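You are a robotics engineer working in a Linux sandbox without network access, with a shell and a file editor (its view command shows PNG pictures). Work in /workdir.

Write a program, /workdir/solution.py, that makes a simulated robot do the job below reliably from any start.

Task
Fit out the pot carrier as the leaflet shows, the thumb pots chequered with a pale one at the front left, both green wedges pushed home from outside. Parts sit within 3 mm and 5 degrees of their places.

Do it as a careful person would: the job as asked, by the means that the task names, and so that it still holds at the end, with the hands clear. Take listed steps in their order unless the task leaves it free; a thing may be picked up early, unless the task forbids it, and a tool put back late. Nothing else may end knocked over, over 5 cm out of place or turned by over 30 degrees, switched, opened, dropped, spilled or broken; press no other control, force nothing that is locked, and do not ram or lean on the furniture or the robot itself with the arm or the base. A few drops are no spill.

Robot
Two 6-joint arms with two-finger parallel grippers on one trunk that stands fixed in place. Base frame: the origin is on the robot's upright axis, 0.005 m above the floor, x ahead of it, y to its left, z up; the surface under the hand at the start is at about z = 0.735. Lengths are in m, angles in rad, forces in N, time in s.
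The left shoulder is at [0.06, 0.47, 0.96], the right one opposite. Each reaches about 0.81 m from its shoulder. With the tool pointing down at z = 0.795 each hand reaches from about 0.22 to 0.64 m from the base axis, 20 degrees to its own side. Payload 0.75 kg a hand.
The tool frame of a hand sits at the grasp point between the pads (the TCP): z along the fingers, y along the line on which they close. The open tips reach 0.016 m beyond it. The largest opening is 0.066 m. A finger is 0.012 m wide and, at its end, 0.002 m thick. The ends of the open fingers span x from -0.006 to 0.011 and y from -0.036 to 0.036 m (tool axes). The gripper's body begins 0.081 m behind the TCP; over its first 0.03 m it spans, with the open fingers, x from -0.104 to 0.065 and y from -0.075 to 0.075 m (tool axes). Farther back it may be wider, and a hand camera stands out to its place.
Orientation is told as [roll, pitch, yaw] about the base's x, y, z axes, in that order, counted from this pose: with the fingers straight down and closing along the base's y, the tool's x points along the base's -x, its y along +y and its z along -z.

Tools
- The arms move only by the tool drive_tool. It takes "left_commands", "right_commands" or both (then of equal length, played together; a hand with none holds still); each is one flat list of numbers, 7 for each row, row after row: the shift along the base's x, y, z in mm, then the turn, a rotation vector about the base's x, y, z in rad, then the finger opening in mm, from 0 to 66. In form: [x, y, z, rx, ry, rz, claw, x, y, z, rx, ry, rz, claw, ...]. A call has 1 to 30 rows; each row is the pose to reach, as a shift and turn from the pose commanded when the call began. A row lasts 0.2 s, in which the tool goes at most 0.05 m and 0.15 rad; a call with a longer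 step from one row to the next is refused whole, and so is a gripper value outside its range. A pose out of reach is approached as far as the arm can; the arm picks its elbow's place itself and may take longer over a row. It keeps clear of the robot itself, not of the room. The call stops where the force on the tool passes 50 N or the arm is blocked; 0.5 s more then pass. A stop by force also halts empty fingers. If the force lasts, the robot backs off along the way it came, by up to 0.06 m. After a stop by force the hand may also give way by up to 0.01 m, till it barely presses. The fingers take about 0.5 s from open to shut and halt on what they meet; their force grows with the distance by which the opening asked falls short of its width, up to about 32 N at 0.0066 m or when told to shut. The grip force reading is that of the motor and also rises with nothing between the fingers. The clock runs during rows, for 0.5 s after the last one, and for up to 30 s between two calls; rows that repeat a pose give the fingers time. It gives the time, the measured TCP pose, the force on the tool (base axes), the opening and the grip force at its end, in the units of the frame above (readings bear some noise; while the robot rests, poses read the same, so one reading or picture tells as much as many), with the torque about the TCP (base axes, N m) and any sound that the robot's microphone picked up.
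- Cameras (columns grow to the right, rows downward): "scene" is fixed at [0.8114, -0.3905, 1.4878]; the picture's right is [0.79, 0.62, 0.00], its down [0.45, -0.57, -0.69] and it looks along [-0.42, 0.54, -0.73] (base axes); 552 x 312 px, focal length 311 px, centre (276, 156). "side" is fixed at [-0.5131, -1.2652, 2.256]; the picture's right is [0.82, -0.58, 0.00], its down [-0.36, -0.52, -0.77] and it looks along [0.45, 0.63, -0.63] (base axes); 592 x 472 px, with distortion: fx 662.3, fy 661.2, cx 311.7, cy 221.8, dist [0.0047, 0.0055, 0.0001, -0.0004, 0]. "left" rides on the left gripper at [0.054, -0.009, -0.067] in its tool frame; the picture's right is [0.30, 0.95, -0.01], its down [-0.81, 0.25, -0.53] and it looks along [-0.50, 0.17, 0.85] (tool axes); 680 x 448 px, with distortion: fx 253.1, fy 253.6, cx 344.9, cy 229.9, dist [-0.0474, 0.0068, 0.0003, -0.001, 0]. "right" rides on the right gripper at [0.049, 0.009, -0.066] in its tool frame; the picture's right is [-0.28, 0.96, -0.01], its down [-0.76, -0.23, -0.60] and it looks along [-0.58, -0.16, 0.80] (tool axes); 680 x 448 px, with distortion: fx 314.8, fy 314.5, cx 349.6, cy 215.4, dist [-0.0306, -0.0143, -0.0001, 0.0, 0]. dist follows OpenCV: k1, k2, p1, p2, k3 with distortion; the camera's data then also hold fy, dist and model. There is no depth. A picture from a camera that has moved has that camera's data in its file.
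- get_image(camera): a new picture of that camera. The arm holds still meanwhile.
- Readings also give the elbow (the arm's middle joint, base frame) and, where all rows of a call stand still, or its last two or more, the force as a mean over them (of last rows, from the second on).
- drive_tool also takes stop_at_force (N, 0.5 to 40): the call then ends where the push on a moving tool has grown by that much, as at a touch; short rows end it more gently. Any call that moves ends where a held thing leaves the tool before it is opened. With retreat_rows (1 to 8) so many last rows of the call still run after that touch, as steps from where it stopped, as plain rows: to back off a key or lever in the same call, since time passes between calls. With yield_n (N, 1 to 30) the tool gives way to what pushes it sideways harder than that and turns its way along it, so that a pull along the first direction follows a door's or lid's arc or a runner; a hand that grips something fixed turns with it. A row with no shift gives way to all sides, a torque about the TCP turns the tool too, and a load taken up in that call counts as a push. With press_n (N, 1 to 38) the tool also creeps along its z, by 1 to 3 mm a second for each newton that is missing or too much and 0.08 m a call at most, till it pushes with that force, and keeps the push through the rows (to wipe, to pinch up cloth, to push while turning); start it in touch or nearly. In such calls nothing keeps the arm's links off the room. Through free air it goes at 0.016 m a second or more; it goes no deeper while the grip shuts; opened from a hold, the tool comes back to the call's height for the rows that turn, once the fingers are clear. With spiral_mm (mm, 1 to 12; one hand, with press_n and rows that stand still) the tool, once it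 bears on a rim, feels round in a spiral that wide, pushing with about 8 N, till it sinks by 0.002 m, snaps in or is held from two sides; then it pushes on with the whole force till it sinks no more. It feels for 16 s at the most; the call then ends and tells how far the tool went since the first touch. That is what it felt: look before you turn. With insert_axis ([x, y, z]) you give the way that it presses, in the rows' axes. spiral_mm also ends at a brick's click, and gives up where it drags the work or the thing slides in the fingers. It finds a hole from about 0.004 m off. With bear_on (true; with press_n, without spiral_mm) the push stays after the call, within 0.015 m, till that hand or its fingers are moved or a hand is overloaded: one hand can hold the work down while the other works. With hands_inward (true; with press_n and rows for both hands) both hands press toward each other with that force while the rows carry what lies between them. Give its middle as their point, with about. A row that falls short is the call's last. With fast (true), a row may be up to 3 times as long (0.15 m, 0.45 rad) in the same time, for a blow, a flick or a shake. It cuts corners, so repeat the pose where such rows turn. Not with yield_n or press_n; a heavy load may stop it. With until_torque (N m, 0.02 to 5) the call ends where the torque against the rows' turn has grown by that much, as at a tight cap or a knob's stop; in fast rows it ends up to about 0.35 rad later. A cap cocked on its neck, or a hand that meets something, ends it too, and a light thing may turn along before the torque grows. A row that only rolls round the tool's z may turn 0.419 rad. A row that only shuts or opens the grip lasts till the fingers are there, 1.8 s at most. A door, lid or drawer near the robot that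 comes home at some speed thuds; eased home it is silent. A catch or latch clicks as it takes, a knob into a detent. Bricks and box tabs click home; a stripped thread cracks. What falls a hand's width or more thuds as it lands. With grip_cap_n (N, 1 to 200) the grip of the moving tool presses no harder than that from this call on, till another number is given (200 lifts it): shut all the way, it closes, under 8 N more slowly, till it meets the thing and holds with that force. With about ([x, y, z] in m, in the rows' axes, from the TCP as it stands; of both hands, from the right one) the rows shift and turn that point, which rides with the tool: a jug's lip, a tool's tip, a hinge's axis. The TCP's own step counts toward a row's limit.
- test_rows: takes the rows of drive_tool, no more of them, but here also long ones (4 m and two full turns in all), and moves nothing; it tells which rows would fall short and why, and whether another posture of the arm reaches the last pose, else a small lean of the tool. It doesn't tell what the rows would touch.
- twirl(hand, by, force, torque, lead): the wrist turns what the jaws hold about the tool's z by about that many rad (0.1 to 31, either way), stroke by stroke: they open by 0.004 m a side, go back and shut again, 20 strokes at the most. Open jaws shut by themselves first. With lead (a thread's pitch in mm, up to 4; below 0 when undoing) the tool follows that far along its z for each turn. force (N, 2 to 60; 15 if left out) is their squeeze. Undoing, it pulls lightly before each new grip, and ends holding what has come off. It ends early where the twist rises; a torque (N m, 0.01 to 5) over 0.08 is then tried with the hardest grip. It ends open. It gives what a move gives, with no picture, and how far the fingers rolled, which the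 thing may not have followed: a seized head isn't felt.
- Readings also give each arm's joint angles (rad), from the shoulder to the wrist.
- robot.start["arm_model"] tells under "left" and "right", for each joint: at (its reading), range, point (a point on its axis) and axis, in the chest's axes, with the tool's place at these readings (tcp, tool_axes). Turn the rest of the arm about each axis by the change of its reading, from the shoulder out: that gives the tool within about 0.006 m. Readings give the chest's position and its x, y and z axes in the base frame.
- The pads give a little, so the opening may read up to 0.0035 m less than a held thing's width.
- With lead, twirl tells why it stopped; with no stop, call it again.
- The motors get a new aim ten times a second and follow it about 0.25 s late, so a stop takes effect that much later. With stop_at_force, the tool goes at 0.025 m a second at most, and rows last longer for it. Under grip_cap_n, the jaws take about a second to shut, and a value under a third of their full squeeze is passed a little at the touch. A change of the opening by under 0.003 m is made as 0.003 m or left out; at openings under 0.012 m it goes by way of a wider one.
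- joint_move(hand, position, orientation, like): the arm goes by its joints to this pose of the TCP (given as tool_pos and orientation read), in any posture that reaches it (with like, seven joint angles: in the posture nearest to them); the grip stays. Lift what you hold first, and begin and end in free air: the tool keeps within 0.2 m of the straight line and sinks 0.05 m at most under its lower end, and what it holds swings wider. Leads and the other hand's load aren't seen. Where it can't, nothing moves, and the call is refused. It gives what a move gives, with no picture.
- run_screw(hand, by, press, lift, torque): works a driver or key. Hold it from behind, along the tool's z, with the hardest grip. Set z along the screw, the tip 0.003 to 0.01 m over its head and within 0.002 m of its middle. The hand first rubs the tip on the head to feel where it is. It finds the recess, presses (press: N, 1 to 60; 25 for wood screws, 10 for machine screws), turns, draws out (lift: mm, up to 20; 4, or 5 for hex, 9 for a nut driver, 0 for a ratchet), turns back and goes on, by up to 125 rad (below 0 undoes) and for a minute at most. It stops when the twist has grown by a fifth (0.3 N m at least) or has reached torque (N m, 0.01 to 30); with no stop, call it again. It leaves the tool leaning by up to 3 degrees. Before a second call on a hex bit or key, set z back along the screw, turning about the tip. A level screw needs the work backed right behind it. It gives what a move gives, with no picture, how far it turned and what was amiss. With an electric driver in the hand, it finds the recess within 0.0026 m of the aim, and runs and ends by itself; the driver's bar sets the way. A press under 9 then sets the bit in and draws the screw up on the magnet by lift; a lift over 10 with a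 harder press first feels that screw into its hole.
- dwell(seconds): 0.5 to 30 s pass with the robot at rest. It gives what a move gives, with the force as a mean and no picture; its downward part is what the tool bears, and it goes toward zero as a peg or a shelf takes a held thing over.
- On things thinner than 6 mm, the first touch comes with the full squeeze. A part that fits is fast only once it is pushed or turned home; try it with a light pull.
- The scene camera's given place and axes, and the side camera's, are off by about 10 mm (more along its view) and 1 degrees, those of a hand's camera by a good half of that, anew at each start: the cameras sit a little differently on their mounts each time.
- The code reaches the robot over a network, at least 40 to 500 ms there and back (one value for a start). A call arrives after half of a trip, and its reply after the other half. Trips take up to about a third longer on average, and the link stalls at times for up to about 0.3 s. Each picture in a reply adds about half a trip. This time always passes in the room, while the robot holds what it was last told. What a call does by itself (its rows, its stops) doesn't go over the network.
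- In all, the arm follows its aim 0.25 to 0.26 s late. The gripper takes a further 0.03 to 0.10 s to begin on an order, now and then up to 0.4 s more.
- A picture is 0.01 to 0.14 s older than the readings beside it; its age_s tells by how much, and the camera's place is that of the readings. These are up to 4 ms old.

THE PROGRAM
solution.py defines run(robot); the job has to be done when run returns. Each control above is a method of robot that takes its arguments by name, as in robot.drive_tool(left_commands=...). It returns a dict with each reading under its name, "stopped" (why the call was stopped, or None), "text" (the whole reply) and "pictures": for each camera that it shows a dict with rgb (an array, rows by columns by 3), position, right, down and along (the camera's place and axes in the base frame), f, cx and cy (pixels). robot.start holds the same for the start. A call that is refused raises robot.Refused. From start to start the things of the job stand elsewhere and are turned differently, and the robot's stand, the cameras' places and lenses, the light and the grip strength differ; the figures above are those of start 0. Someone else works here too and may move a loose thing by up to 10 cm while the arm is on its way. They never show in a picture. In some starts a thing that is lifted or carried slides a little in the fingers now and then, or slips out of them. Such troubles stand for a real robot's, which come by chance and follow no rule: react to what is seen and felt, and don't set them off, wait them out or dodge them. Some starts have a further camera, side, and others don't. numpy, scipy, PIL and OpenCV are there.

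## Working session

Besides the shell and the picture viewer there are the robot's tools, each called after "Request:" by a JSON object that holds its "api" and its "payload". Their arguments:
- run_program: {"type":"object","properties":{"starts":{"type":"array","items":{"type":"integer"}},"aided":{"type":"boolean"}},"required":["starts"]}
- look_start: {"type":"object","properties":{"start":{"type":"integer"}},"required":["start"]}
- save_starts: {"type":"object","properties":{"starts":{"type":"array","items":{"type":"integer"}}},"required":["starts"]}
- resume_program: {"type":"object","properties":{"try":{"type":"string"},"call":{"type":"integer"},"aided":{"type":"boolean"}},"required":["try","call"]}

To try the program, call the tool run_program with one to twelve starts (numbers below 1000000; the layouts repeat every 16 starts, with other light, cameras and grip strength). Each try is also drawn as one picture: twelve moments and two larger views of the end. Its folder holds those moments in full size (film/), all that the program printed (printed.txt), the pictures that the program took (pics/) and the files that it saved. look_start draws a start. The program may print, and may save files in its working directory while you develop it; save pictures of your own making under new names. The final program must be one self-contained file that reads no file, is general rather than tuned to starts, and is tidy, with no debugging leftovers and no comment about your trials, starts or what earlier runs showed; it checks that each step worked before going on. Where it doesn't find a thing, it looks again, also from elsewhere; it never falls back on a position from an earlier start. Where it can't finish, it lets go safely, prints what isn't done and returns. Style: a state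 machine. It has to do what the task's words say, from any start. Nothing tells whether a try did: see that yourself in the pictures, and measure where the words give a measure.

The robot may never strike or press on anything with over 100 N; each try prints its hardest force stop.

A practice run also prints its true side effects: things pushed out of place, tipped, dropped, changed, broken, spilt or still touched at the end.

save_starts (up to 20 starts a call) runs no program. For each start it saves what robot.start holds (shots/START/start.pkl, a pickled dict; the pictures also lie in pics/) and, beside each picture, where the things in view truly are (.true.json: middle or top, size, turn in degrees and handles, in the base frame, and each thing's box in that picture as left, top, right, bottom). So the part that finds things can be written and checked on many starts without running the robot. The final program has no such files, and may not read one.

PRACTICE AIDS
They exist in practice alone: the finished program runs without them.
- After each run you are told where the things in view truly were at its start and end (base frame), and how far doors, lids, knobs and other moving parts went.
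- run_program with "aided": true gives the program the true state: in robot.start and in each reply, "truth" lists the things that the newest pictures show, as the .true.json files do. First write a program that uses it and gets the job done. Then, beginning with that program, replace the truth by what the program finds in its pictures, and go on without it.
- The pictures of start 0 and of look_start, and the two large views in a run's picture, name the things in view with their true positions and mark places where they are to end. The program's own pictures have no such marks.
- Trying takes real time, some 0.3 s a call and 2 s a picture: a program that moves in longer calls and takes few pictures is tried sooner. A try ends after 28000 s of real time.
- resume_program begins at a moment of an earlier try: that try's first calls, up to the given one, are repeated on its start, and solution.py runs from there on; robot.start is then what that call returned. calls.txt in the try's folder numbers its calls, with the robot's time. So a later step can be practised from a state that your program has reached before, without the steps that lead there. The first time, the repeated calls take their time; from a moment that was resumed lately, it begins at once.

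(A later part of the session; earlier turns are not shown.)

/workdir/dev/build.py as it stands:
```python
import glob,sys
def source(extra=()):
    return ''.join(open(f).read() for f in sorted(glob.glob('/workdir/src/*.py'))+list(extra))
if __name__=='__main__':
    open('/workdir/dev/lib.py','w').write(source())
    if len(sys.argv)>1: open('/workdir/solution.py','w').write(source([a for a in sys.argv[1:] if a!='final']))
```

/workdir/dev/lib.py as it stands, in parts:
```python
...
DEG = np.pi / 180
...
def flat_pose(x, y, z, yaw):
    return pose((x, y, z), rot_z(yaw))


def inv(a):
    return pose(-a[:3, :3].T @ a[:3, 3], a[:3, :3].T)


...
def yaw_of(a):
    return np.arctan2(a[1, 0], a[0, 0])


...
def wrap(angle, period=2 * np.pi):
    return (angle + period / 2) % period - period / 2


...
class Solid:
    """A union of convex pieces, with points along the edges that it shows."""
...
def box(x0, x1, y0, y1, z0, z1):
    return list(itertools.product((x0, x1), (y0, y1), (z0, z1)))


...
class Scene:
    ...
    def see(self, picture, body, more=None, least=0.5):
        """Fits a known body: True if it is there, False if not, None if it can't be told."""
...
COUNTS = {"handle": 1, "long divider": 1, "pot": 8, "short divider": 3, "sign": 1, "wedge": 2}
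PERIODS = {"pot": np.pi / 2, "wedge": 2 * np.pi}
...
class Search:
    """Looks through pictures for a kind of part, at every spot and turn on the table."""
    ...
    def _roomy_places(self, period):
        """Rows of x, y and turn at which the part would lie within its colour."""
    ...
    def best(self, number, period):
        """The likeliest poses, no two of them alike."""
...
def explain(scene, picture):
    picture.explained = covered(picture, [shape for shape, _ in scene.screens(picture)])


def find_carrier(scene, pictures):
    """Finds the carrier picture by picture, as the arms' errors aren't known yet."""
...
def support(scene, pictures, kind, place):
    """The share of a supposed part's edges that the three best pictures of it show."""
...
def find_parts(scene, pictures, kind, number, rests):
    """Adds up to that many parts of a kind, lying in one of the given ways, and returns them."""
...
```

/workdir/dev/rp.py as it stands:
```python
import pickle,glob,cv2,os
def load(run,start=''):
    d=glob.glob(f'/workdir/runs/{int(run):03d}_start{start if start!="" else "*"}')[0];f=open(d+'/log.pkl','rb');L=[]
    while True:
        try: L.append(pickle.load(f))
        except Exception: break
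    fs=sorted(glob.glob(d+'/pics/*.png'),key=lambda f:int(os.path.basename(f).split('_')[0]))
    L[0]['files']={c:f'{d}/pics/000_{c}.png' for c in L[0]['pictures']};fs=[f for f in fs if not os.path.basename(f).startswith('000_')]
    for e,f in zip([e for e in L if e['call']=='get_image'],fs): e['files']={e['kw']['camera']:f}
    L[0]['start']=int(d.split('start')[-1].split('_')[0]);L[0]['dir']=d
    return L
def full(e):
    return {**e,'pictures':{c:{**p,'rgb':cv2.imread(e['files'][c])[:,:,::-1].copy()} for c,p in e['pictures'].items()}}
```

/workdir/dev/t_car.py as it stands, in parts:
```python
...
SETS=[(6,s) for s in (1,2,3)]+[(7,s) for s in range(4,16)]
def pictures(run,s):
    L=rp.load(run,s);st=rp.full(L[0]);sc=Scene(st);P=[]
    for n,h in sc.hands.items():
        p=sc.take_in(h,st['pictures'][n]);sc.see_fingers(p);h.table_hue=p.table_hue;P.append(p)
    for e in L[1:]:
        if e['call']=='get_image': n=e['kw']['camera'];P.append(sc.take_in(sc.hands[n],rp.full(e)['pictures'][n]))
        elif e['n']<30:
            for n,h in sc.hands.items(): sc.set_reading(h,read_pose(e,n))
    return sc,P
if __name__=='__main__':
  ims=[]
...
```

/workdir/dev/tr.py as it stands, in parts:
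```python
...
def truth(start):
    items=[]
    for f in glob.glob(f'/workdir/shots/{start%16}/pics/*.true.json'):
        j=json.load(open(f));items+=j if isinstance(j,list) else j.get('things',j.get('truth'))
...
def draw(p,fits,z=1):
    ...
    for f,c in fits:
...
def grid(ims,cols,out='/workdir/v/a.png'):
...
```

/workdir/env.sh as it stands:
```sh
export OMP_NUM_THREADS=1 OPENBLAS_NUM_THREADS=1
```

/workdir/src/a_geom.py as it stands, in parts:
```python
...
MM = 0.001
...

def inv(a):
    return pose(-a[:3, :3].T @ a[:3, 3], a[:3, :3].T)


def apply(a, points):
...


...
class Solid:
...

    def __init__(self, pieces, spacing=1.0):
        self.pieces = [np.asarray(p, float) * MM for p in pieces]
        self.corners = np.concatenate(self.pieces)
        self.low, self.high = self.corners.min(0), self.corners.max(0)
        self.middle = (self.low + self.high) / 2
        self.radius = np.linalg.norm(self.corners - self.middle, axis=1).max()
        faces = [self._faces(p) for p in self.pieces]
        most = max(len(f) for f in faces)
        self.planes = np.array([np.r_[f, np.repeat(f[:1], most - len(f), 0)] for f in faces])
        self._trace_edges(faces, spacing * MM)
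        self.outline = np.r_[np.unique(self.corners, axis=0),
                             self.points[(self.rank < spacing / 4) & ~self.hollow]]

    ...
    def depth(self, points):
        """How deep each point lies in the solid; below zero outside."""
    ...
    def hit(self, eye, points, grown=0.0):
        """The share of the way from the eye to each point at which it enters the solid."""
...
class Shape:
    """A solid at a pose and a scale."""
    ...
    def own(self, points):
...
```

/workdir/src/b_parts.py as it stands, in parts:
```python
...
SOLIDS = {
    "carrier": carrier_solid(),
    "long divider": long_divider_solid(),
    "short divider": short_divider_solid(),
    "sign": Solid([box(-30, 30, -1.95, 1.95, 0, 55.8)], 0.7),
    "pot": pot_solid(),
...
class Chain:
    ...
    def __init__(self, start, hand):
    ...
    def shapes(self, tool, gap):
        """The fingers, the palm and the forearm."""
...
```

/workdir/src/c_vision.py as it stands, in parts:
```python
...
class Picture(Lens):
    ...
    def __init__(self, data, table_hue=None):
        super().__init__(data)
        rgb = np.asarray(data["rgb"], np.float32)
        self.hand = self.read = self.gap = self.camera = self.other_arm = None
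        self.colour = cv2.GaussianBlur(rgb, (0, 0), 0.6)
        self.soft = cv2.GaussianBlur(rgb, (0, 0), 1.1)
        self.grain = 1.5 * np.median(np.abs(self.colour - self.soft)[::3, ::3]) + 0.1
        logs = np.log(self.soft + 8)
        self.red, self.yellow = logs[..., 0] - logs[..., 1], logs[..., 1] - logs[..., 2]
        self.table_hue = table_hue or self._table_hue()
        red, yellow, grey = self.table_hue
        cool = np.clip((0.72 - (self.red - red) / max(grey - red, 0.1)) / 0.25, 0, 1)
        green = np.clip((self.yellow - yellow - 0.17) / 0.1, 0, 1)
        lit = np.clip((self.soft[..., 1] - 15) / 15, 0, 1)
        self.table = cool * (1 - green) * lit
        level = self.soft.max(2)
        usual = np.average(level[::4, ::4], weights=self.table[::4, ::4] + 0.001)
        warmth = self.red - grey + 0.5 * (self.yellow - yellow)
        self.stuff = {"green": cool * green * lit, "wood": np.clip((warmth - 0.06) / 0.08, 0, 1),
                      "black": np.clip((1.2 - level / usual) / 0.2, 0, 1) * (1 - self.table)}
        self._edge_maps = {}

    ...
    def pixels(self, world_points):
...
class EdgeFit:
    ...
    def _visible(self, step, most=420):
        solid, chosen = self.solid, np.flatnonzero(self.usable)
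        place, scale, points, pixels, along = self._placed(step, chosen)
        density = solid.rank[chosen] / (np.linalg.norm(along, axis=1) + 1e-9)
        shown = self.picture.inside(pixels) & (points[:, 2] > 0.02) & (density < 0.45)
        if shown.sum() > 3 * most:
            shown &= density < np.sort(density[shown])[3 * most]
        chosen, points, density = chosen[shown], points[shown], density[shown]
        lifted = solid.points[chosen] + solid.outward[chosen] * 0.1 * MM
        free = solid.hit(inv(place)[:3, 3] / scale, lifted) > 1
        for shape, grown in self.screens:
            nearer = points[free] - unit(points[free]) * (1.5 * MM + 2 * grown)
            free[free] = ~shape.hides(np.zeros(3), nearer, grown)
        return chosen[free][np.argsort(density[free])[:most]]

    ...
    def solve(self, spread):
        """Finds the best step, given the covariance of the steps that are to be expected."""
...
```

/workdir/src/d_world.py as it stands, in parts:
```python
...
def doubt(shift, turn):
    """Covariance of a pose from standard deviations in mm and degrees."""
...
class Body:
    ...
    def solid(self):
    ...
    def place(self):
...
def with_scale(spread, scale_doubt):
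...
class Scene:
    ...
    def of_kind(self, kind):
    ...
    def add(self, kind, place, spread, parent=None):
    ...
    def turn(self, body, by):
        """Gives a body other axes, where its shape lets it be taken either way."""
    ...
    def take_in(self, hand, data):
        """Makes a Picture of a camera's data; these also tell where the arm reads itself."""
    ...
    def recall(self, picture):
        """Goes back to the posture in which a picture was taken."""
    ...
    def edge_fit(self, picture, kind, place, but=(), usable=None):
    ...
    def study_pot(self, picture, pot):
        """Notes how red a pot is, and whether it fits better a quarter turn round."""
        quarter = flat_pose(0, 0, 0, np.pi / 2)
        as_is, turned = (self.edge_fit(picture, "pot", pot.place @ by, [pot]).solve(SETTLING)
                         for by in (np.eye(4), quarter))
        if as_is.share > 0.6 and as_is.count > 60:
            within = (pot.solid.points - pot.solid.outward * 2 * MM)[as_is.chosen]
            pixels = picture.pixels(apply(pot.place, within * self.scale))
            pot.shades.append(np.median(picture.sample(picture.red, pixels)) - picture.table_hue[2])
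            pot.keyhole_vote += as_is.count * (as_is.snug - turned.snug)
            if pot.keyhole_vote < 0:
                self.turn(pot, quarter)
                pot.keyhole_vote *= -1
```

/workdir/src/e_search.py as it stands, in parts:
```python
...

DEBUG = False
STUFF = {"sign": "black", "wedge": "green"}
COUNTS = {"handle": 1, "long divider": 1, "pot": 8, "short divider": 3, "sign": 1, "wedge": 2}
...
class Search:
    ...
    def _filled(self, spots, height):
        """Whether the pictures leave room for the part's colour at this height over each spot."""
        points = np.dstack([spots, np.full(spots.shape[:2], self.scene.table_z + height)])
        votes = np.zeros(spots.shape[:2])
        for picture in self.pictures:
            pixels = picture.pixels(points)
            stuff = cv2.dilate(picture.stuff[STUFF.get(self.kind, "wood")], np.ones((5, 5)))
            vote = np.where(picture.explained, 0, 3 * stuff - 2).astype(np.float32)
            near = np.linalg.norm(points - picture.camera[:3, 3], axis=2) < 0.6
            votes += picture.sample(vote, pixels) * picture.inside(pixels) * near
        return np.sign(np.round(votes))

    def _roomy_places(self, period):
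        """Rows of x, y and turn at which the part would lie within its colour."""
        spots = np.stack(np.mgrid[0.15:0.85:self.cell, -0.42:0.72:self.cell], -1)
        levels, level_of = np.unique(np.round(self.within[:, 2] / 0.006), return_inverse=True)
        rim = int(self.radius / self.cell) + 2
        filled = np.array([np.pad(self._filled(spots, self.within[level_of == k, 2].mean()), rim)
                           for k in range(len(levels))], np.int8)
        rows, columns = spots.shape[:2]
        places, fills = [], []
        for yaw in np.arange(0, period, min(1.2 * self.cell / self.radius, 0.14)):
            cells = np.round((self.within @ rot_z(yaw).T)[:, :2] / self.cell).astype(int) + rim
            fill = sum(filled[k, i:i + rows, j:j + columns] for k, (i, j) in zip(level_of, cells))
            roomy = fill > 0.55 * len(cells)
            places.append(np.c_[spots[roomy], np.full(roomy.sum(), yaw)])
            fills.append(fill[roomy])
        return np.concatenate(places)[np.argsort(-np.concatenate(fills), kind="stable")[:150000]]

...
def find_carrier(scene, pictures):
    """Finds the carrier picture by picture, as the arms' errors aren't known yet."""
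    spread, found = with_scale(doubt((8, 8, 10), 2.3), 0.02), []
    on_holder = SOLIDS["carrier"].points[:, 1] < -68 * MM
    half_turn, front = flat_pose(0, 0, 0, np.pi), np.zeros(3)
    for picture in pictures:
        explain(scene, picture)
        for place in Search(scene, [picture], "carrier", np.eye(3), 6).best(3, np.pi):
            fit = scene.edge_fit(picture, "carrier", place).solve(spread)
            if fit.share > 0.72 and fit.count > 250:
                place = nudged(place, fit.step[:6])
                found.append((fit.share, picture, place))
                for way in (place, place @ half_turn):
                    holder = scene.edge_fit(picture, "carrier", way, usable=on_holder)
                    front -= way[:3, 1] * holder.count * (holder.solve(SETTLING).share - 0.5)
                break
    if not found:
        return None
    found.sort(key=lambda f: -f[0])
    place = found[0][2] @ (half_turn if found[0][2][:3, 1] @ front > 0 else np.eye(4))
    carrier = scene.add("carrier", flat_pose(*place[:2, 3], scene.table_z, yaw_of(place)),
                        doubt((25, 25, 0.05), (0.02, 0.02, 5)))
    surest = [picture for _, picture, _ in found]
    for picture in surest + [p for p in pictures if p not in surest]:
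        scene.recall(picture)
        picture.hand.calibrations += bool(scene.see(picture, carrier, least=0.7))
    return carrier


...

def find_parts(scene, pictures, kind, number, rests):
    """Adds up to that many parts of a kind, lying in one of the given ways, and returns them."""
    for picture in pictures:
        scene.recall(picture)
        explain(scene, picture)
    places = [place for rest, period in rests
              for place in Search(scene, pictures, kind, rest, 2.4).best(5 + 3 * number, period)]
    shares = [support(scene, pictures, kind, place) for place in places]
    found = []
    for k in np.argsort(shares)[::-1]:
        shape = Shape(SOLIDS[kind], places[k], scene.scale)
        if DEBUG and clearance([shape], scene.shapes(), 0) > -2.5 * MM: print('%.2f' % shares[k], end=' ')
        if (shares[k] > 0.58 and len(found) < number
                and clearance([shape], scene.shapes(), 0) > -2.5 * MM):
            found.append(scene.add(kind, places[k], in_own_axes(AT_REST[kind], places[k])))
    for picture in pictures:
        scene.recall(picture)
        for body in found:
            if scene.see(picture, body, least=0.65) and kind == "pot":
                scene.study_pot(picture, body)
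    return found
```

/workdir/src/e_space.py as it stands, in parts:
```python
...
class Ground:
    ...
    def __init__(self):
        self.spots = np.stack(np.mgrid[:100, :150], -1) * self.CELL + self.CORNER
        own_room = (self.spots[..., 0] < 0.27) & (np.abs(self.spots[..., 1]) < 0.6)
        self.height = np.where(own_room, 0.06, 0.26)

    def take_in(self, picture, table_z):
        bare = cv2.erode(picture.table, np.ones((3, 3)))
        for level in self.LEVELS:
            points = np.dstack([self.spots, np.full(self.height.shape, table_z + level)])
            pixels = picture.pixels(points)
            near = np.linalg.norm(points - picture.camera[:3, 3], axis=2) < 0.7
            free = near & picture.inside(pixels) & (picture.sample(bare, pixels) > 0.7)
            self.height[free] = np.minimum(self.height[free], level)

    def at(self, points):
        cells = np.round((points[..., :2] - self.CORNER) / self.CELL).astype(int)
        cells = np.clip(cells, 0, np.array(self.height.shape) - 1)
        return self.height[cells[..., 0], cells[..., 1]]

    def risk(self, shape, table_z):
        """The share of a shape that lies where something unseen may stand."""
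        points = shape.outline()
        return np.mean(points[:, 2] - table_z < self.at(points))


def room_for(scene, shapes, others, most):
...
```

View /workdir/v/a.png

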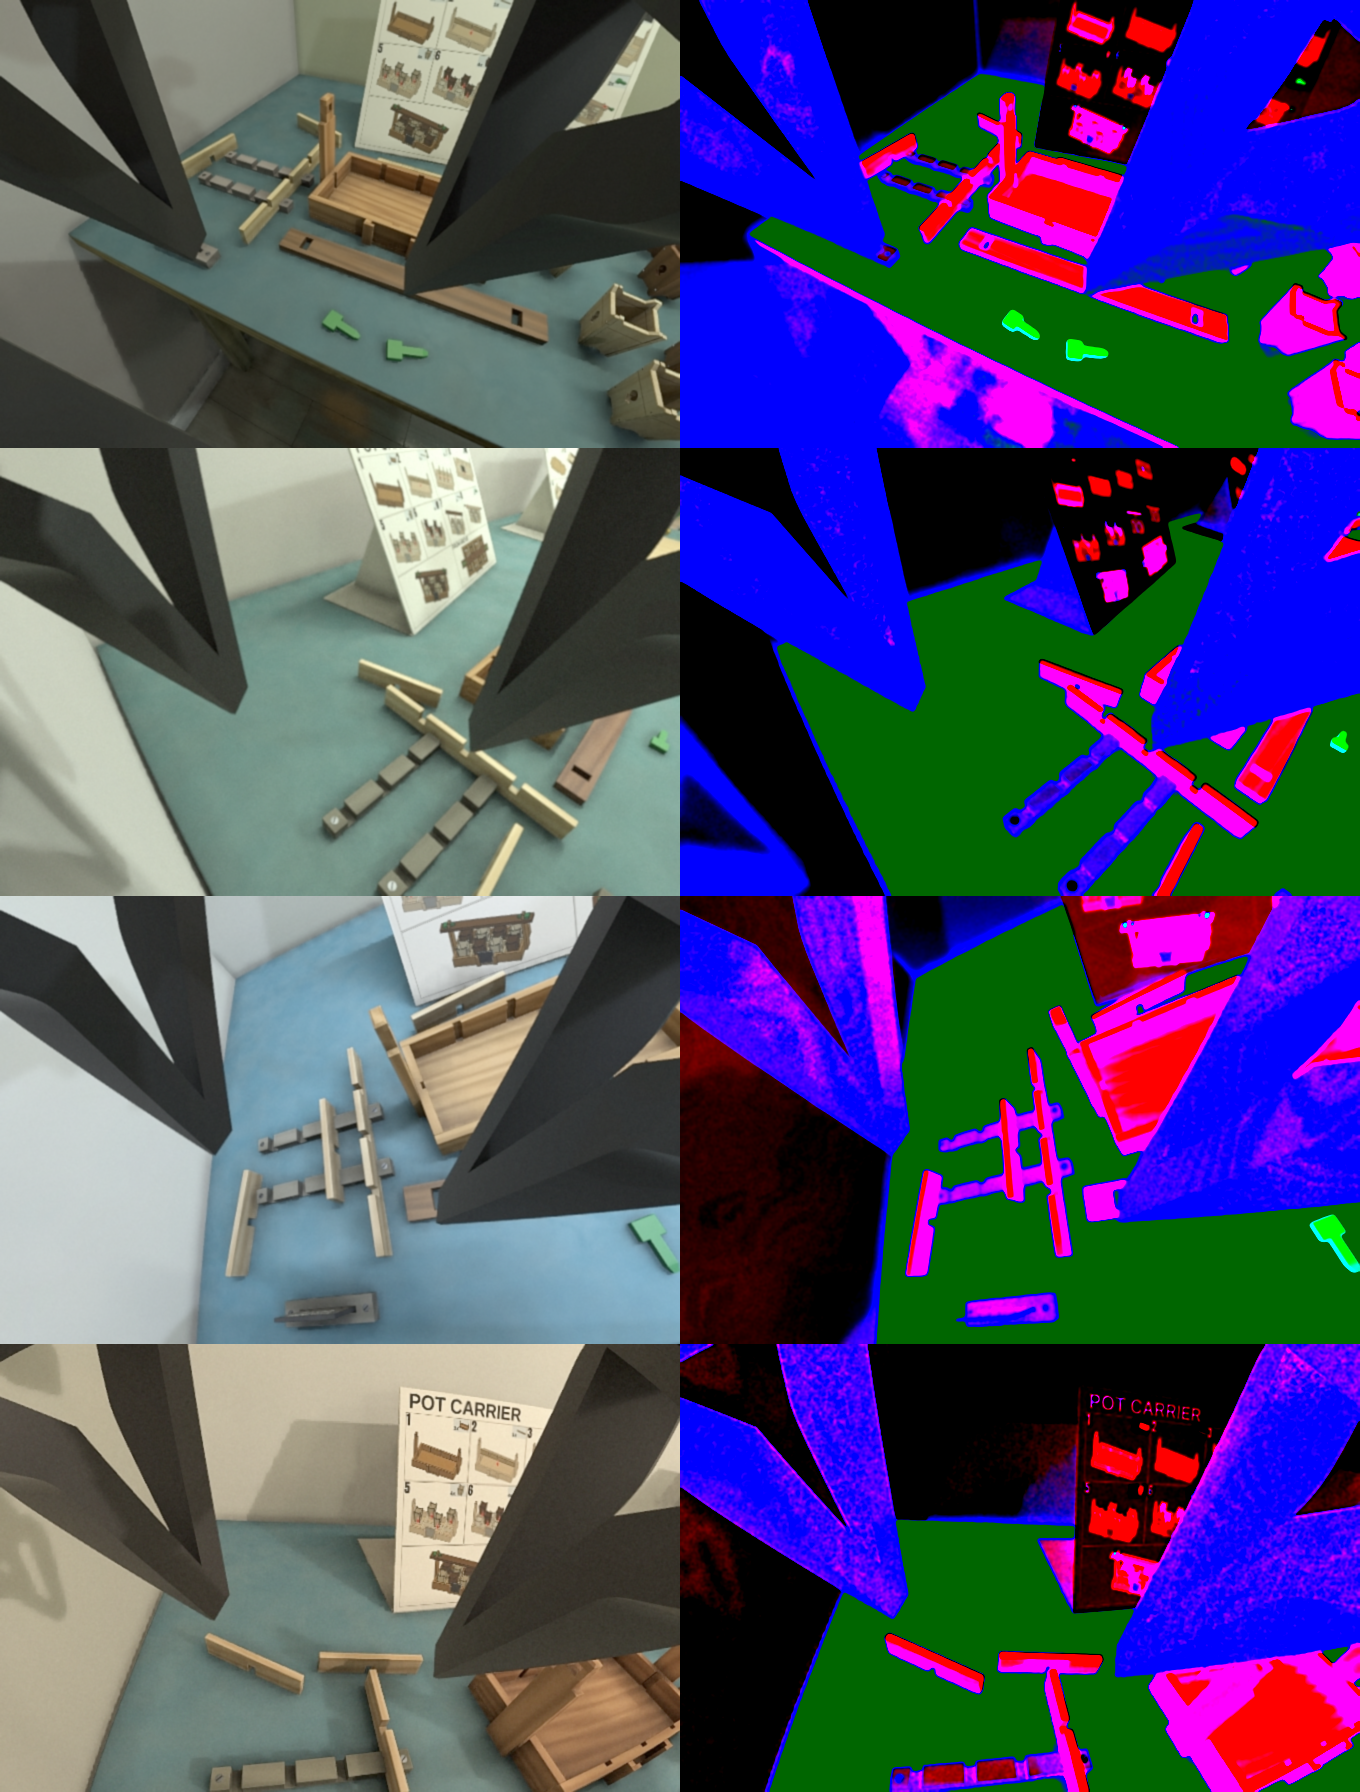

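```bash
cd /workdir && . env.sh && cat > dev/t_find.py <<'E'
from t_car import *
def report(sc,s,verbose=True):
    TL,scale=truth(s);C=[t for t in TL if t[0]=='carrier'][0][1];X=C@inv(sc.of_kind('carrier')[0].place);used=set()
    print('scale %.3f/%.3f'%(sc.scale,scale),end=' ')
    for k,T,name in TL:
        b=min(sc.of_kind(k),key=lambda b:np.linalg.norm((X@b.place-T)[:3,3]),default=None)
        d=np.linalg.norm((X@b.place-T)[:2,3])*1000 if b else 999;a=wrap(yaw_of(X@b.place)-yaw_of(T),2*np.pi if k in('carrier','wedge') else np.pi)/DEG if b else 0
        if d<12: used.add(b)
        if d>8 or abs(a)>3: print('BAD',name,T[:2,3].round(2),'%.0f %.0f'%(d,a),end='; ')
        elif k=='pot' and verbose: print('%s%.2f/%.0f'%(name[0],np.median(b.shades or [9]),b.keyhole_vote),end=' ')
    for b in sc.bodies:
        if b not in used and not (b.kind=='wedge' and len([u for u in used if u.kind=='wedge'])): print('FALSE',b.kind,b.place[:3,3].round(2),'%.0f'%(yaw_of(b.place)/DEG),b.sightings,end='; ')
    print()
if __name__=='__main__':
  for run,s in SETS:
    if s in (4,9,12) or (sys.argv[1:] and str(s) not in sys.argv[1:]): continue
    sc,P=pictures(run,s);t=time.time()
    find_carrier(sc,P);print('#',s,[h.calibrations for h in sc.hands.values()],end=' ')
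    for k,n in COUNTS.items(): find_parts(sc,P,k,n,[(np.eye(3),PERIODS.get(k,np.pi))])
    print('%.0fs'%(time.time()-t),end=' ');report(sc,s)
E
python3 dev/build.py; cd dev; (python3 t_find.py 1 2 3 5 6 7 > /tmp/a.txt & python3 t_find.py 8 10 11 13 14 15 > /tmp/b.txt; wait); cat /tmp/a.txt /tmp/b.txt
```

```text
# 1 [7, 4] 17s scale 0.954/0.955 BAD black sign [0.39 0.48] 999 0; BAD pale thumb pot [ 0.54 -0.19] 76 -3; d0.16/235 d0.17/278 BAD pale thumb pot [ 0.48 -0.07] 73 -74; p0.06/121 d0.20/292 d0.09/246 p0.05/202 FALSE pot [ 0.65 -0.01  0.73] 94 10; 
# 2 [6, 5] 18s scale 0.982/0.984 p0.01/151 d0.19/200 d0.22/239 p0.07/251 p0.06/356 d0.21/262 d0.16/80 p0.07/338 
# 3 [6, 5] 16s scale 0.993/0.996 p0.04/260 d0.14/107 d0.06/84 BAD pale thumb pot [ 0.52 -0.09] 85 4; p0.05/395 d0.16/132 d0.12/275 BAD pale thumb pot [ 0.52 -0.18] 105 -3; 
# 5 [4, 5] 15s scale 0.994/1.002 BAD black sign [0.36 0.42] 999 0; p0.07/261 BAD dark thumb pot [ 0.57 -0.1 ] 4 88; d0.19/144 p0.07/301 p0.05/109 BAD dark thumb pot [ 0.5  -0.19] 11 88; d0.16/63 p0.06/195 BAD locking wedge [0.32 0.18] 999 0; 
# 6 [6, 2] 19s scale 0.955/0.958 p0.04/185 d0.18/523 d0.16/246 BAD pale thumb pot [ 0.37 -0.16] 65 14; p0.05/296 d0.17/87 d0.12/104 p0.05/452 FALSE pot [ 0.63 -0.02  0.74] 87 6; 
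# 7 [6, 5] 15s scale 0.926/0.928 BAD black sign [0.33 0.45] 999 0; BAD short divider [0.36 0.51] 68 -15; p0.01/308 d0.21/141 d0.18/209 p0.04/245 p0.02/379 d0.21/242 BAD dark thumb pot [ 0.31 -0.11] 2 90; p0.02/227 FALSE short divider [0.41 0.47 0.75] 93 8; 
# 8 [6, 5] 16s scale 0.974/0.976 BAD pale thumb pot [ 0.31 -0.07] 3 87; d0.15/145 d0.19/170 BAD pale thumb pot [ 0.46 -0.14] 3 -4; p0.06/305 d0.19/226 d0.14/264 p0.06/224 
# 10 [5, 5] 15s scale 0.995/0.990 BAD black sign [0.26 0.43] 533 -13; p-0.00/150 BAD dark thumb pot [ 0.32 -0.15] 2 -87; d0.14/210 p0.02/259 p0.01/258 d0.16/282 d0.15/199 p-0.03/260 FALSE sign [0.72 0.15 0.74] 78 1; 
# 11 [7, 5] 20s scale 0.999/1.002 BAD black sign [0.24 0.5 ] 473 -24; BAD short divider [0.41 0.5 ] 142 -9; p0.04/82 BAD dark thumb pot [ 0.57 -0.08] 2 -88; d0.18/360 p0.01/258 p0.04/128 d0.19/285 BAD dark thumb pot [ 0.39 -0.01] 2 89; p0.01/234 FALSE short divider [0.58 0.33 0.75] 105 11; FALSE sign [0.65 0.26 0.75] 72 2; 
# 13 [6, 5] 17s scale 0.973/0.976 p0.05/204 d0.16/150 BAD dark thumb pot [ 0.29 -0.04] 68 69; p0.05/447 p0.04/458 d0.20/302 d0.13/142 p0.04/339 FALSE pot [ 0.55 -0.13  0.75] 100 7; 
# 14 [7, 5] 17s scale 0.973/0.976 BAD black sign [0.27 0.49] 643 0; BAD short divider [0.37 0.6 ] 206 9; p0.04/491 d0.17/110 d0.15/108 p0.01/162 p0.04/315 d0.19/214 d0.22/12 p0.03/358 FALSE short divider [0.58 0.44 0.74] 88 10; FALSE sign [0.78 0.1  0.74] 94 2; 
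# 15 [7, 5] 19s scale 0.929/0.931 p0.06/205 d0.19/381 d0.21/401 p0.06/263 p0.06/327 d0.21/158 d0.16/142 p0.04/47 
```

```bash
cd /workdir && . env.sh && cat > dev/t_ov.py <<'E'
from t_find import *
def overlay(sc,p,z=1):
    sc.recall(p);return draw(p,[(sc.edge_fit(p,b.kind,b.place,[b]),(255,0,0) if b.kind!='short divider' else (255,255,0)) for b in sc.bodies],z)
if __name__=='__main__':
  ims=[]
  for a in sys.argv[1:]:
    s,ks=a.split(':');s=int(s);run=6 if s<4 else 7
    sc,P=pictures(run,s);find_carrier(sc,P)
    for k,n in COUNTS.items(): find_parts(sc,P,k,n,[(np.eye(3),PERIODS.get(k,np.pi))])
    ims+=[overlay(sc,P[int(k)]) for k in ks.split(',')]
  grid(ims,2)
E
cd dev; python3 t_ov.py 1:9,10 11:5,6 14:5,7
```

```text
(no output)
```

View /workdir/v/a.png

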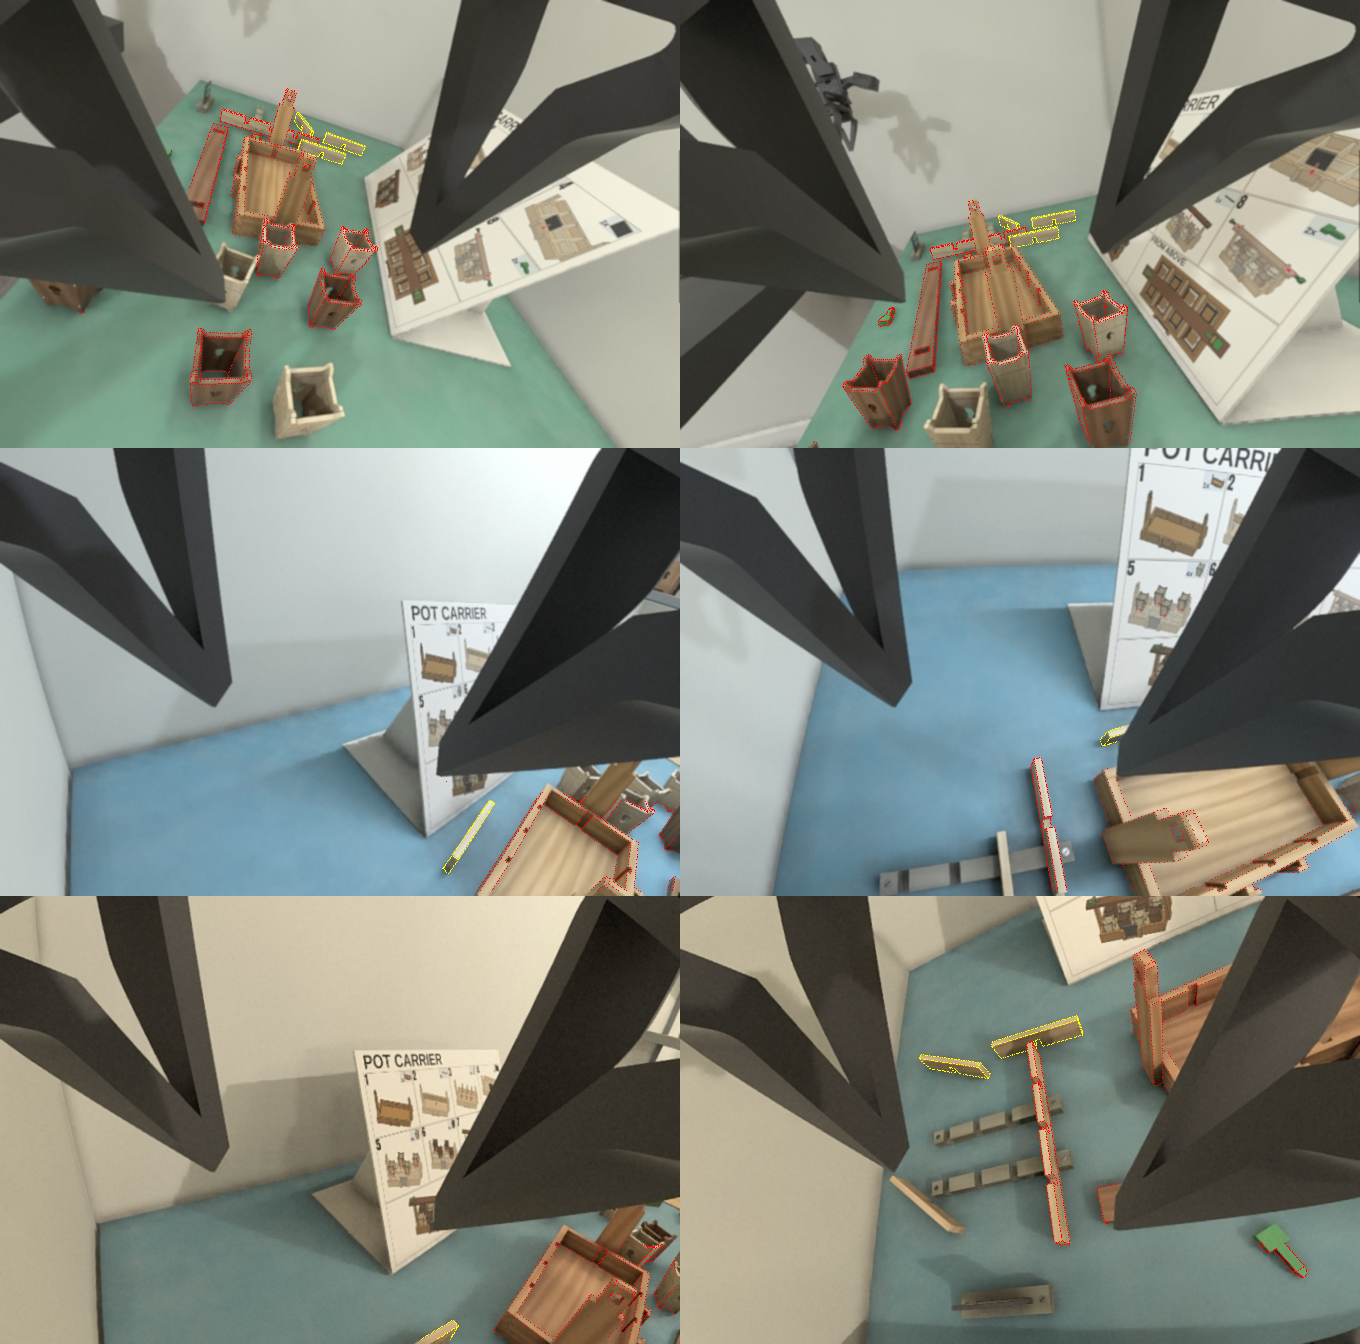

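```bash
cd /workdir && . env.sh && cat > dev/t_miss.py <<'E'
from t_find import *
for a in sys.argv[1:]:
    s=int(a);run=6 if s<4 else 7
    sc,P=pictures(run,s);find_carrier(sc,P);TL,_=truth(s)
    for kind,n in COUNTS.items():
        per=PERIODS.get(kind,np.pi)
        for p in P: sc.recall(p);explain(sc,p)
        S=Search(sc,P,kind,np.eye(3),2.4);R=S._roomy_places(per);B=S.best(5+3*n,per)
        X=sc.of_kind('carrier')[0].place@inv([t for t in TL if t[0]=='carrier'][0][1]);o=''
        for k,T,name in TL:
            if k!=kind: continue
            T=X@T;d=np.hypot(R[:,0]-T[0,3],R[:,1]-T[1,3])+S.radius*abs(wrap(R[:,2]-yaw_of(T),per)) if len(R) else np.ones(1)
            e=[np.hypot(*(b-T)[:2,3])+S.radius*abs(wrap(yaw_of(b)-yaw_of(T),per)) for b in B] or [1];i=int(np.argmin(e))
            su=support(sc,P,kind,B[i]) if B else 0
            if kind=='pot': su=max(su,support(sc,P,kind,B[i]@flat_pose(0,0,0,np.pi/2)))
            if e[i]>.015 or su<.72: o+=' [%s roomy %.0f cand %.0f #%d sup %.2f]'%(T[:2,3].round(2),d.min()*1e3,e[i]*1e3,i,su)
        if o: print(s,kind,len(R),o)
        find_parts(sc,P,kind,n,[(np.eye(3),per)])
E
cd dev; (python3 t_miss.py 1 3 5 6 7 > /tmp/a.txt & python3 t_miss.py 8 10 11 13 14 > /tmp/b.txt; wait); cat /tmp/a.txt /tmp/b.txt
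```

```text
1 pot 9634  [[ 0.55 -0.2 ] roomy 74 cand 79 #0 sup 0.86] [[ 0.48 -0.07] roomy 77 cand 77 #5 sup 0.64] [[ 0.53 -0.02] roomy 12 cand 12 #5 sup 0.64]
1 sign 150000  [[0.4  0.47] roomy 58 cand 216 #1 sup 0.37]
3 pot 10953  [[ 0.53 -0.09] roomy 82 cand 89 #0 sup 0.84] [[ 0.52 -0.17] roomy 101 cand 105 #7 sup 0.54]
5 pot 16149  [[ 0.58 -0.2 ] roomy 2 cand 4 #7 sup 0.70]
5 sign 150000  [[0.35 0.42] roomy 15 cand 264 #5 sup 0.32]
5 wedge 2992  [[0.32 0.19] roomy 2 cand 615 #10 sup 0.31]
7 sign 123395  [[0.33 0.45] roomy 1 cand 645 #0 sup 0.37]
10 sign 63665  [[0.27 0.43] roomy 3 cand 302 #5 sup 0.25]
11 sign 99100  [[0.24 0.5 ] roomy 2 cand 472 #7 sup 0.51]
14 sign 79944  [[0.27 0.49] roomy 1 cand 133 #7 sup 0.40]
```

```bash
cd /workdir && . env.sh && python3 - <<'E'
import re
def sub(f,a,b,n=1):
    s=open(f).read();assert a in s,(f,a);open(f,'w').write(s.replace(a,b,n))
f='src/e_search.py'
sub(f,'DEBUG = False\nSTUFF = {"sign": "black", "wedge": "green"}','STUFF = {"carrier": "wood", "handle": "wood", "sign": "black", "wedge": "green"}')
sub(f,'STUFF.get(self.kind, "wood")','STUFF.get(self.kind, "any")')
sub(f,"""        places, fills = [], []
""","""        places, fills, on_table = [], [], self.scene.ground.in_the_open(spots, self.radius / 2)
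""")
sub(f,"roomy = fill > 0.55 * len(cells)","roomy = (fill > 0.55 * len(cells)) & on_table")
sub(f,"""    shares = [support(scene, pictures, kind, place) for place in places]
""","""    if kind == "pot":
        places += [place @ QUARTER_TURN for place in places]
    shares = [support(scene, pictures, kind, place) for place in places]
""")
s=open(f).read()
a=s.index("        shape = Shape(SOLIDS[kind], places[k], scene.scale)");b=s.index("            found.append(scene.add(kind, places[k]")
s=s[:a]+"""        if shares[k] > 0.58 and len(found) < number and is_vacant(scene, kind, places[k]):
"""+s[b:]
s=s.replace('''def find_parts(''','''def is_vacant(scene, kind, place):
    shape = Shape(SOLIDS[kind], place, scene.scale)
    core = apply(place, (shape.solid.points - shape.solid.outward * 2.4 * MM)[::7] * scene.scale)
    return (all(np.mean(other.solid.depth(other.own(core)) > 0) < 0.1 for other in scene.shapes())
            and all(np.linalg.norm(scene.shape(twin).middle - shape.middle) > 0.016
                    for twin in scene.of_kind(kind)))


def find_parts(''')
s=s.replace("half_turn, front = flat_pose(0, 0, 0, np.pi), np.zeros(3)","front = np.zeros(3)").replace("half_turn","HALF_TURN")
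open(f,'w').write(s)
sub('src/a_geom.py','''def inv(a):''','''QUARTER_TURN, HALF_TURN = flat_pose(0, 0, 0, np.pi / 2), flat_pose(0, 0, 0, np.pi)


def inv(a):''')
sub('src/d_world.py','''        quarter = flat_pose(0, 0, 0, np.pi / 2)\n''','')
sub('src/d_world.py','(np.eye(4), quarter))','(np.eye(4), QUARTER_TURN))')
sub('src/d_world.py','self.turn(pot, quarter)','self.turn(pot, QUARTER_TURN)')
f='src/c_vision.py'
sub(f,'''* (1 - self.table)}''','''* (1 - self.table),
                      "any": 1 - self.table}''')
sub(f,'''        free = solid.hit(inv(place)[:3, 3] / scale, lifted) > 1
''','''        free = solid.hit(inv(place)[:3, 3] / scale, lifted) > (9 if solid.outline_only else 1)
''')
sub('src/a_geom.py','''    def __init__(self, pieces, spacing=1.0):
''','''    def __init__(self, pieces, spacing=1.0, outline_only=False):
        self.outline_only = outline_only
''')
sub('src/b_parts.py','55.8)], 0.7)','55.8)], 0.7, outline_only=True)')
f='src/e_space.py'
sub(f,'''        self.height = np.where(own_room, 0.06, 0.26)
''','''        self.height = np.where(own_room, 0.06, 0.26)
        self.seen_past = np.zeros(own_room.shape, bool)
''')
sub(f,'''            self.height[free] = np.minimum(self.height[free], level)

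    def at(self, points):
        cells = np.round((points[..., :2] - self.CORNER) / self.CELL).astype(int)
        cells = np.clip(cells, 0, np.array(self.height.shape) - 1)
        return self.height[cells[..., 0], cells[..., 1]]
''','''            self.height[free] = np.minimum(self.height[free], level)
            self.seen_past |= free & (level < 0.1)

    def _cells(self, points):
        cells = np.round((points[..., :2] - self.CORNER) / self.CELL).astype(int)
        cells = np.clip(cells, 0, np.array(self.height.shape) - 1)
        return cells[..., 0], cells[..., 1]

    def in_the_open(self, spots, margin):
        """Whether bare table shows close by each spot."""
        away = ndimage.distance_transform_edt(~self.seen_past) * self.CELL
        return away[self._cells(spots)] <= margin
''')
sub(f,'self.at(points))','self.height[self._cells(points)])')
sub('dev/t_car.py','''    return sc,P''','''    for p in P: sc.ground.take_in(p,sc.table_z)
    return sc,P''')
E
python3 dev/build.py; cd dev; sed -i 's/print(.FALSE./print("EXTRA"/; s/report(sc,s)$/report(sc,s,0)/' t_find.py; (python3 t_find.py 1 2 3 5 6 7 > /tmp/a.txt & python3 t_find.py 8 10 11 13 14 15 > /tmp/b.txt; wait); cat /tmp/a.txt /tmp/b.txt
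```

```text
# 1 [7, 4] 24s scale 0.953/0.955 BAD long divider [0.55 0.4 ] 999 0; 
# 2 [6, 5] 24s scale 0.982/0.984 
# 3 [6, 5] 22s scale 0.993/0.996 
# 5 [4, 5] 20s scale 0.993/1.002 BAD long divider [0.51 0.34] 999 0; BAD black sign [0.36 0.42] 3 5; 
# 6 [6, 2] 22s scale 0.954/0.958 
# 7 [6, 5] 19s scale 0.927/0.928 BAD black sign [0.33 0.45] 759 -0; EXTRA sign [ 0.23 -0.3   0.74] 86 1; 
# 8 [6, 5] 25s scale 0.973/0.976 BAD short divider [0.58 0.54] 80 -62; 
# 10 [5, 5] 22s scale 0.994/0.990 BAD black sign [0.26 0.43] 555 -14; EXTRA sign [0.71 0.09 0.74] 77 3; 
# 11 [7, 5] 26s scale 0.999/1.002 BAD black sign [0.24 0.5 ] 486 -21; EXTRA sign [0.66 0.26 0.75] 75 3; 
# 13 [6, 5] 23s scale 0.973/0.976 
# 14 [7, 5] 20s scale 0.971/0.976 
# 15 [7, 5] 23s scale 0.929/0.931 
```

```bash
cd /workdir/dev && . ../env.sh && cat > t_sign.py <<'E'
from t_find import *
ims=[]
for s in (5,7,10,11):
    sc,P=pictures(7,s);find_carrier(sc,P);TL,_=truth(s)
    X=sc.of_kind('carrier')[0].place@inv([t for t in TL if t[0]=='carrier'][0][1]);T=X@[t for t in TL if t[0]=='sign'][0][1];o=[]
    for p in P:
        sc.recall(p);f=sc.edge_fit(p,'sign',T);u=p.pixels(apply(T,[0,0,.03]))
        if f.count>20:
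            f.solve(with_scale(doubt((4,4,2),(.7,.7,2)),.003));c=np.clip((p.size-u).astype(int),45,p.size-45)*3
            a,b=[draw(p,x,3)[c[1]-135:c[1]+135,c[0]-135:c[0]+135] for x in ([],[(f,(255,0,0))])]
            m=cv2.resize(p.stuff['black'][::-1,::-1]*255,None,fx=3,fy=3)[c[1]-135:c[1]+135,c[0]-135:c[0]+135].astype(np.uint8)
            cv2.putText(b,'%.2f/%d'%(f.share,f.count),(3,15),0,.5,(255,255,0));o.append((f.count,np.hstack([b,np.dstack([m]*3)])))
    o=[x[1] for x in sorted(o,key=lambda x:-x[0])[:3]];ims+=o+[o[0]*0]*(3-len(o))
grid(ims,3)
E
(python3 t_miss.py 1 8 10 11 > /tmp/a.txt & python3 t_sign.py; wait); cat /tmp/a.txt
```

```text
1 long divider 150000  [[0.56 0.39] roomy 385 cand 462 #0 sup 0.32]
8 short divider 150000  [[0.58 0.53] roomy 116 cand 146 #1 sup 0.89]
10 sign 41275  [[0.27 0.43] roomy 3 cand 280 #6 sup 0.53]
11 sign 25309  [[0.24 0.5 ] roomy 2 cand 8 #6 sup 0.57]
```

View /workdir/v/a.png

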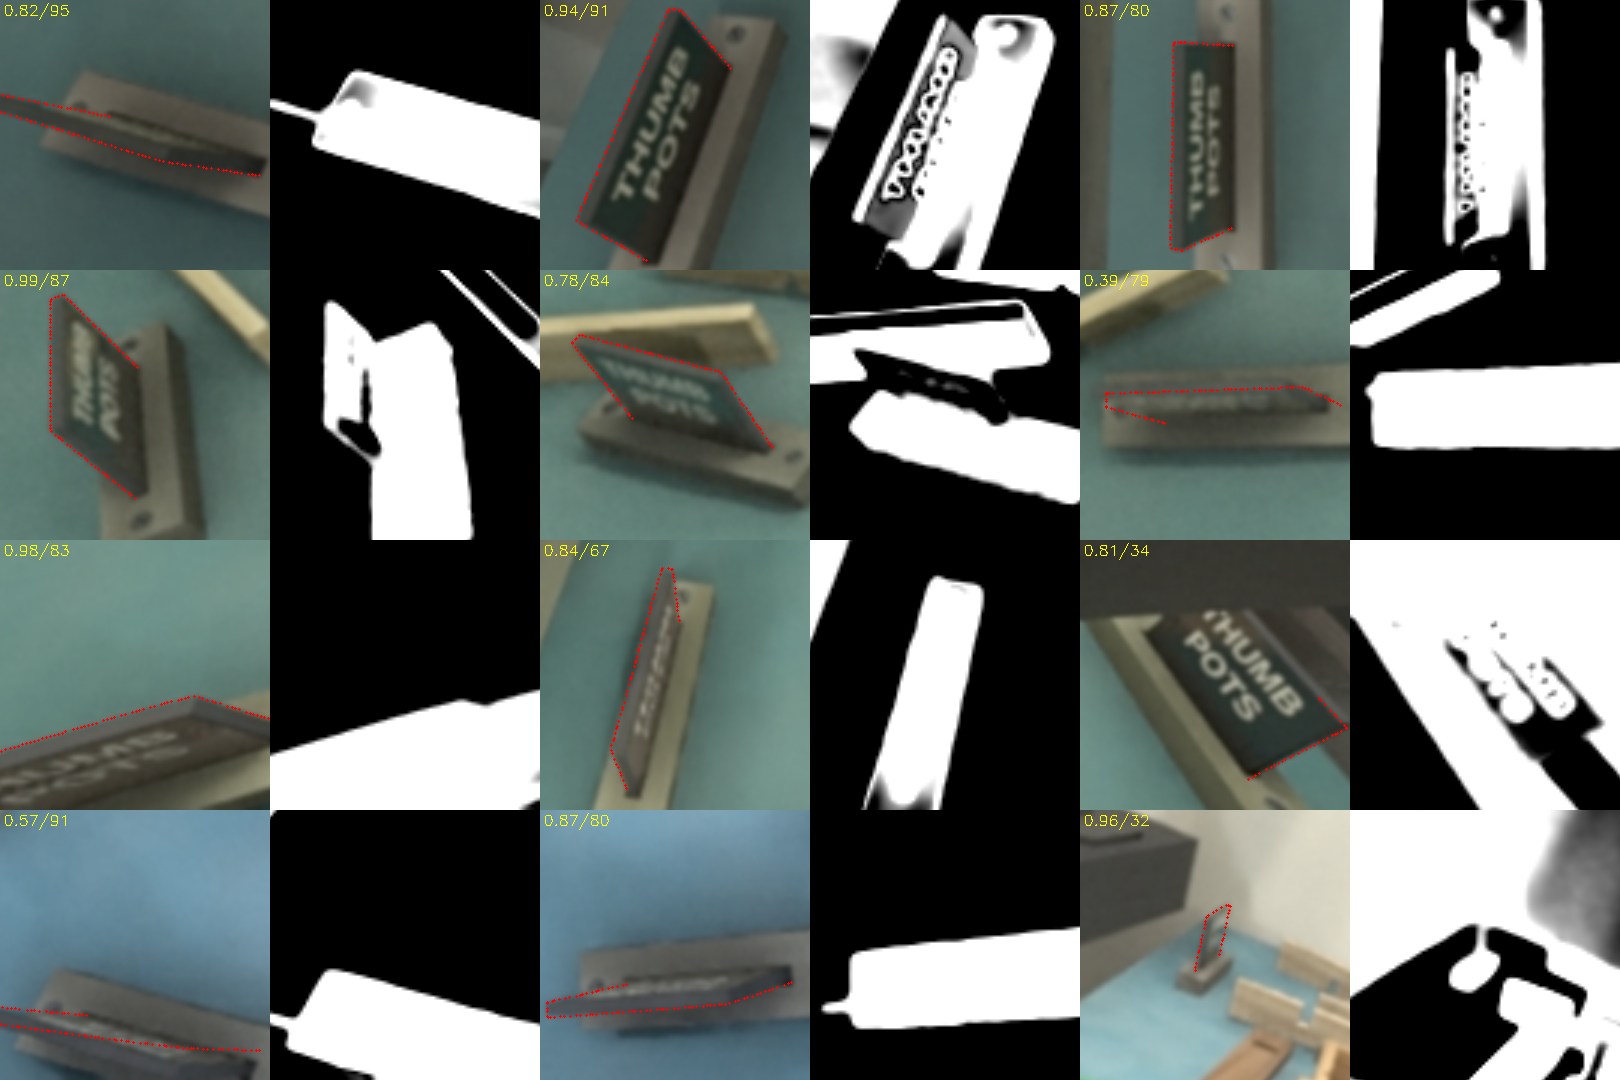

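```bash
cd /workdir/dev && . ../env.sh && cat > t_stand.py <<'E'
from t_find import *
import lib
for s in (5,7,11,14,13):
    sc,P=pictures(7,s);find_carrier(sc,P);TL,_=truth(s)
    X=sc.of_kind('carrier')[0].place@inv([t for t in TL if t[0]=='carrier'][0][1]);T=X@[t for t in TL if t[0]=='sign'][0][1];T[2,3]=sc.table_z
    def score(d):
        SOLIDS['stand']=Solid([box(-d[0],d[0],-d[1],d[1],0,d[2]),box(-30,30,-1.95,1.95,d[2],d[3])],.7,True);t=n=0
        for p in P:
            sc.recall(p);f=sc.edge_fit(p,'stand',T)
            if f.count>80: f.solve(with_scale(doubt((4,4,2),(.7,.7,2)),.001));t+=f.snug*f.count;n+=f.count
        return t/n
    d=np.array([44,13,14,59.8]);b=score(d)
    for st in (2,1,.5):
        for rep in range(2):
          for i in range(4):
            for sg in (1,-1):
                e=d.copy();e[i]+=sg*st;v=score(e)
                if v>b: b,d=v,e
    print(s,sc.scale.round(3),d,b)
E
python3 t_stand.py; grep -i -m5 -E "stand|rack" alltruth.txt
```

```text
5 0.994 [47.5 12.  15.  57.8] 0.8573305946640394
7 0.927 [48.  12.  10.5 61.3] 0.6881435883375007
11 0.999 [46.5 12.5 11.  57.8] 0.8053280392967735
14 0.972 [45.5 12.  12.5 55.8] 0.8768652883091453
13 0.975 [42.  11.  14.  56.3] 0.7470245009752231
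```

```bash
cd /workdir/dev && . ../env.sh && cat > t_stand.py <<'E'
from t_find import *
import lib,copy
ims=[]
for s in map(int,sys.argv[2:]):
    sc,P=pictures(7,s);find_carrier(sc,P);TL,_=truth(s)
    X=sc.of_kind('carrier')[0].place@inv([t for t in TL if t[0]=='carrier'][0][1]);T=X@[t for t in TL if t[0]=='sign'][0][1];T[2,3]=sc.table_z
    def score(d,show=0):
        SOLIDS['stand']=Solid([box(-d[0],d[0],-d[1],d[1],0,d[2]),box(-30,30,-1.95,1.95,d[2],59.8)],.7,True);t=n=0
        c=copy.deepcopy(sc);b=c.add('stand',T,doubt((4,4,.05),(.02,.02,2)));Q=[]
        for p in P:
            p=copy.copy(p);p.hand=c.hands[p.hand.name];c.recall(p)
            if c.edge_fit(p,'stand',b.place,[b]).count>90 and c.see(p,b): Q.append(p)
        for p in Q:
            c.recall(p);f=c.edge_fit(p,'stand',b.place,[b]).solve(with_scale(doubt(.3,.05),.0005));t+=f.snug*f.count;n+=f.count
            if show and p in Q[:3]: u=np.clip((p.size-p.pixels(apply(b.place,[0,0,.02]))).astype(int),65,p.size-65)*3;ims.append(draw(p,[(f,(255,0,0))],3)[u[1]-195:u[1]+195,u[0]-195:u[0]+195])
        return t/(n+20)
    d=np.array([46,12,13.]);b=score(d)
    for st in (1,.5):
        for rep in range(2):
          for i in range(3):
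            for sg in (1,-1):
                e=d.copy();e[i]+=sg*st;v=score(e)
                if v>b: b,d=v,e
    print(s,sc.scale.round(3),d,score(d,1))
grid(ims,3,sys.argv[1])
E
(python3 t_stand.py /workdir/v/a.png 5 7 > /tmp/a.txt & python3 t_stand.py /workdir/v/b.png 11 14 13 15; wait); cat /tmp/a.txt
```

```text
11 0.999 [48.  12.5 16. ] 0.7365352042493932
14 0.972 [46.  12.  12.5] 0.7765569588231028
13 0.975 [48. 12. 16.] 0.8005516241225951
15 0.929 [48. 12. 16.] 0.683952430947882
5 0.994 [45.5 12.  15. ] 0.7087170313543137
7 0.927 [47.  11.5 14. ] 0.6571508183980276
```

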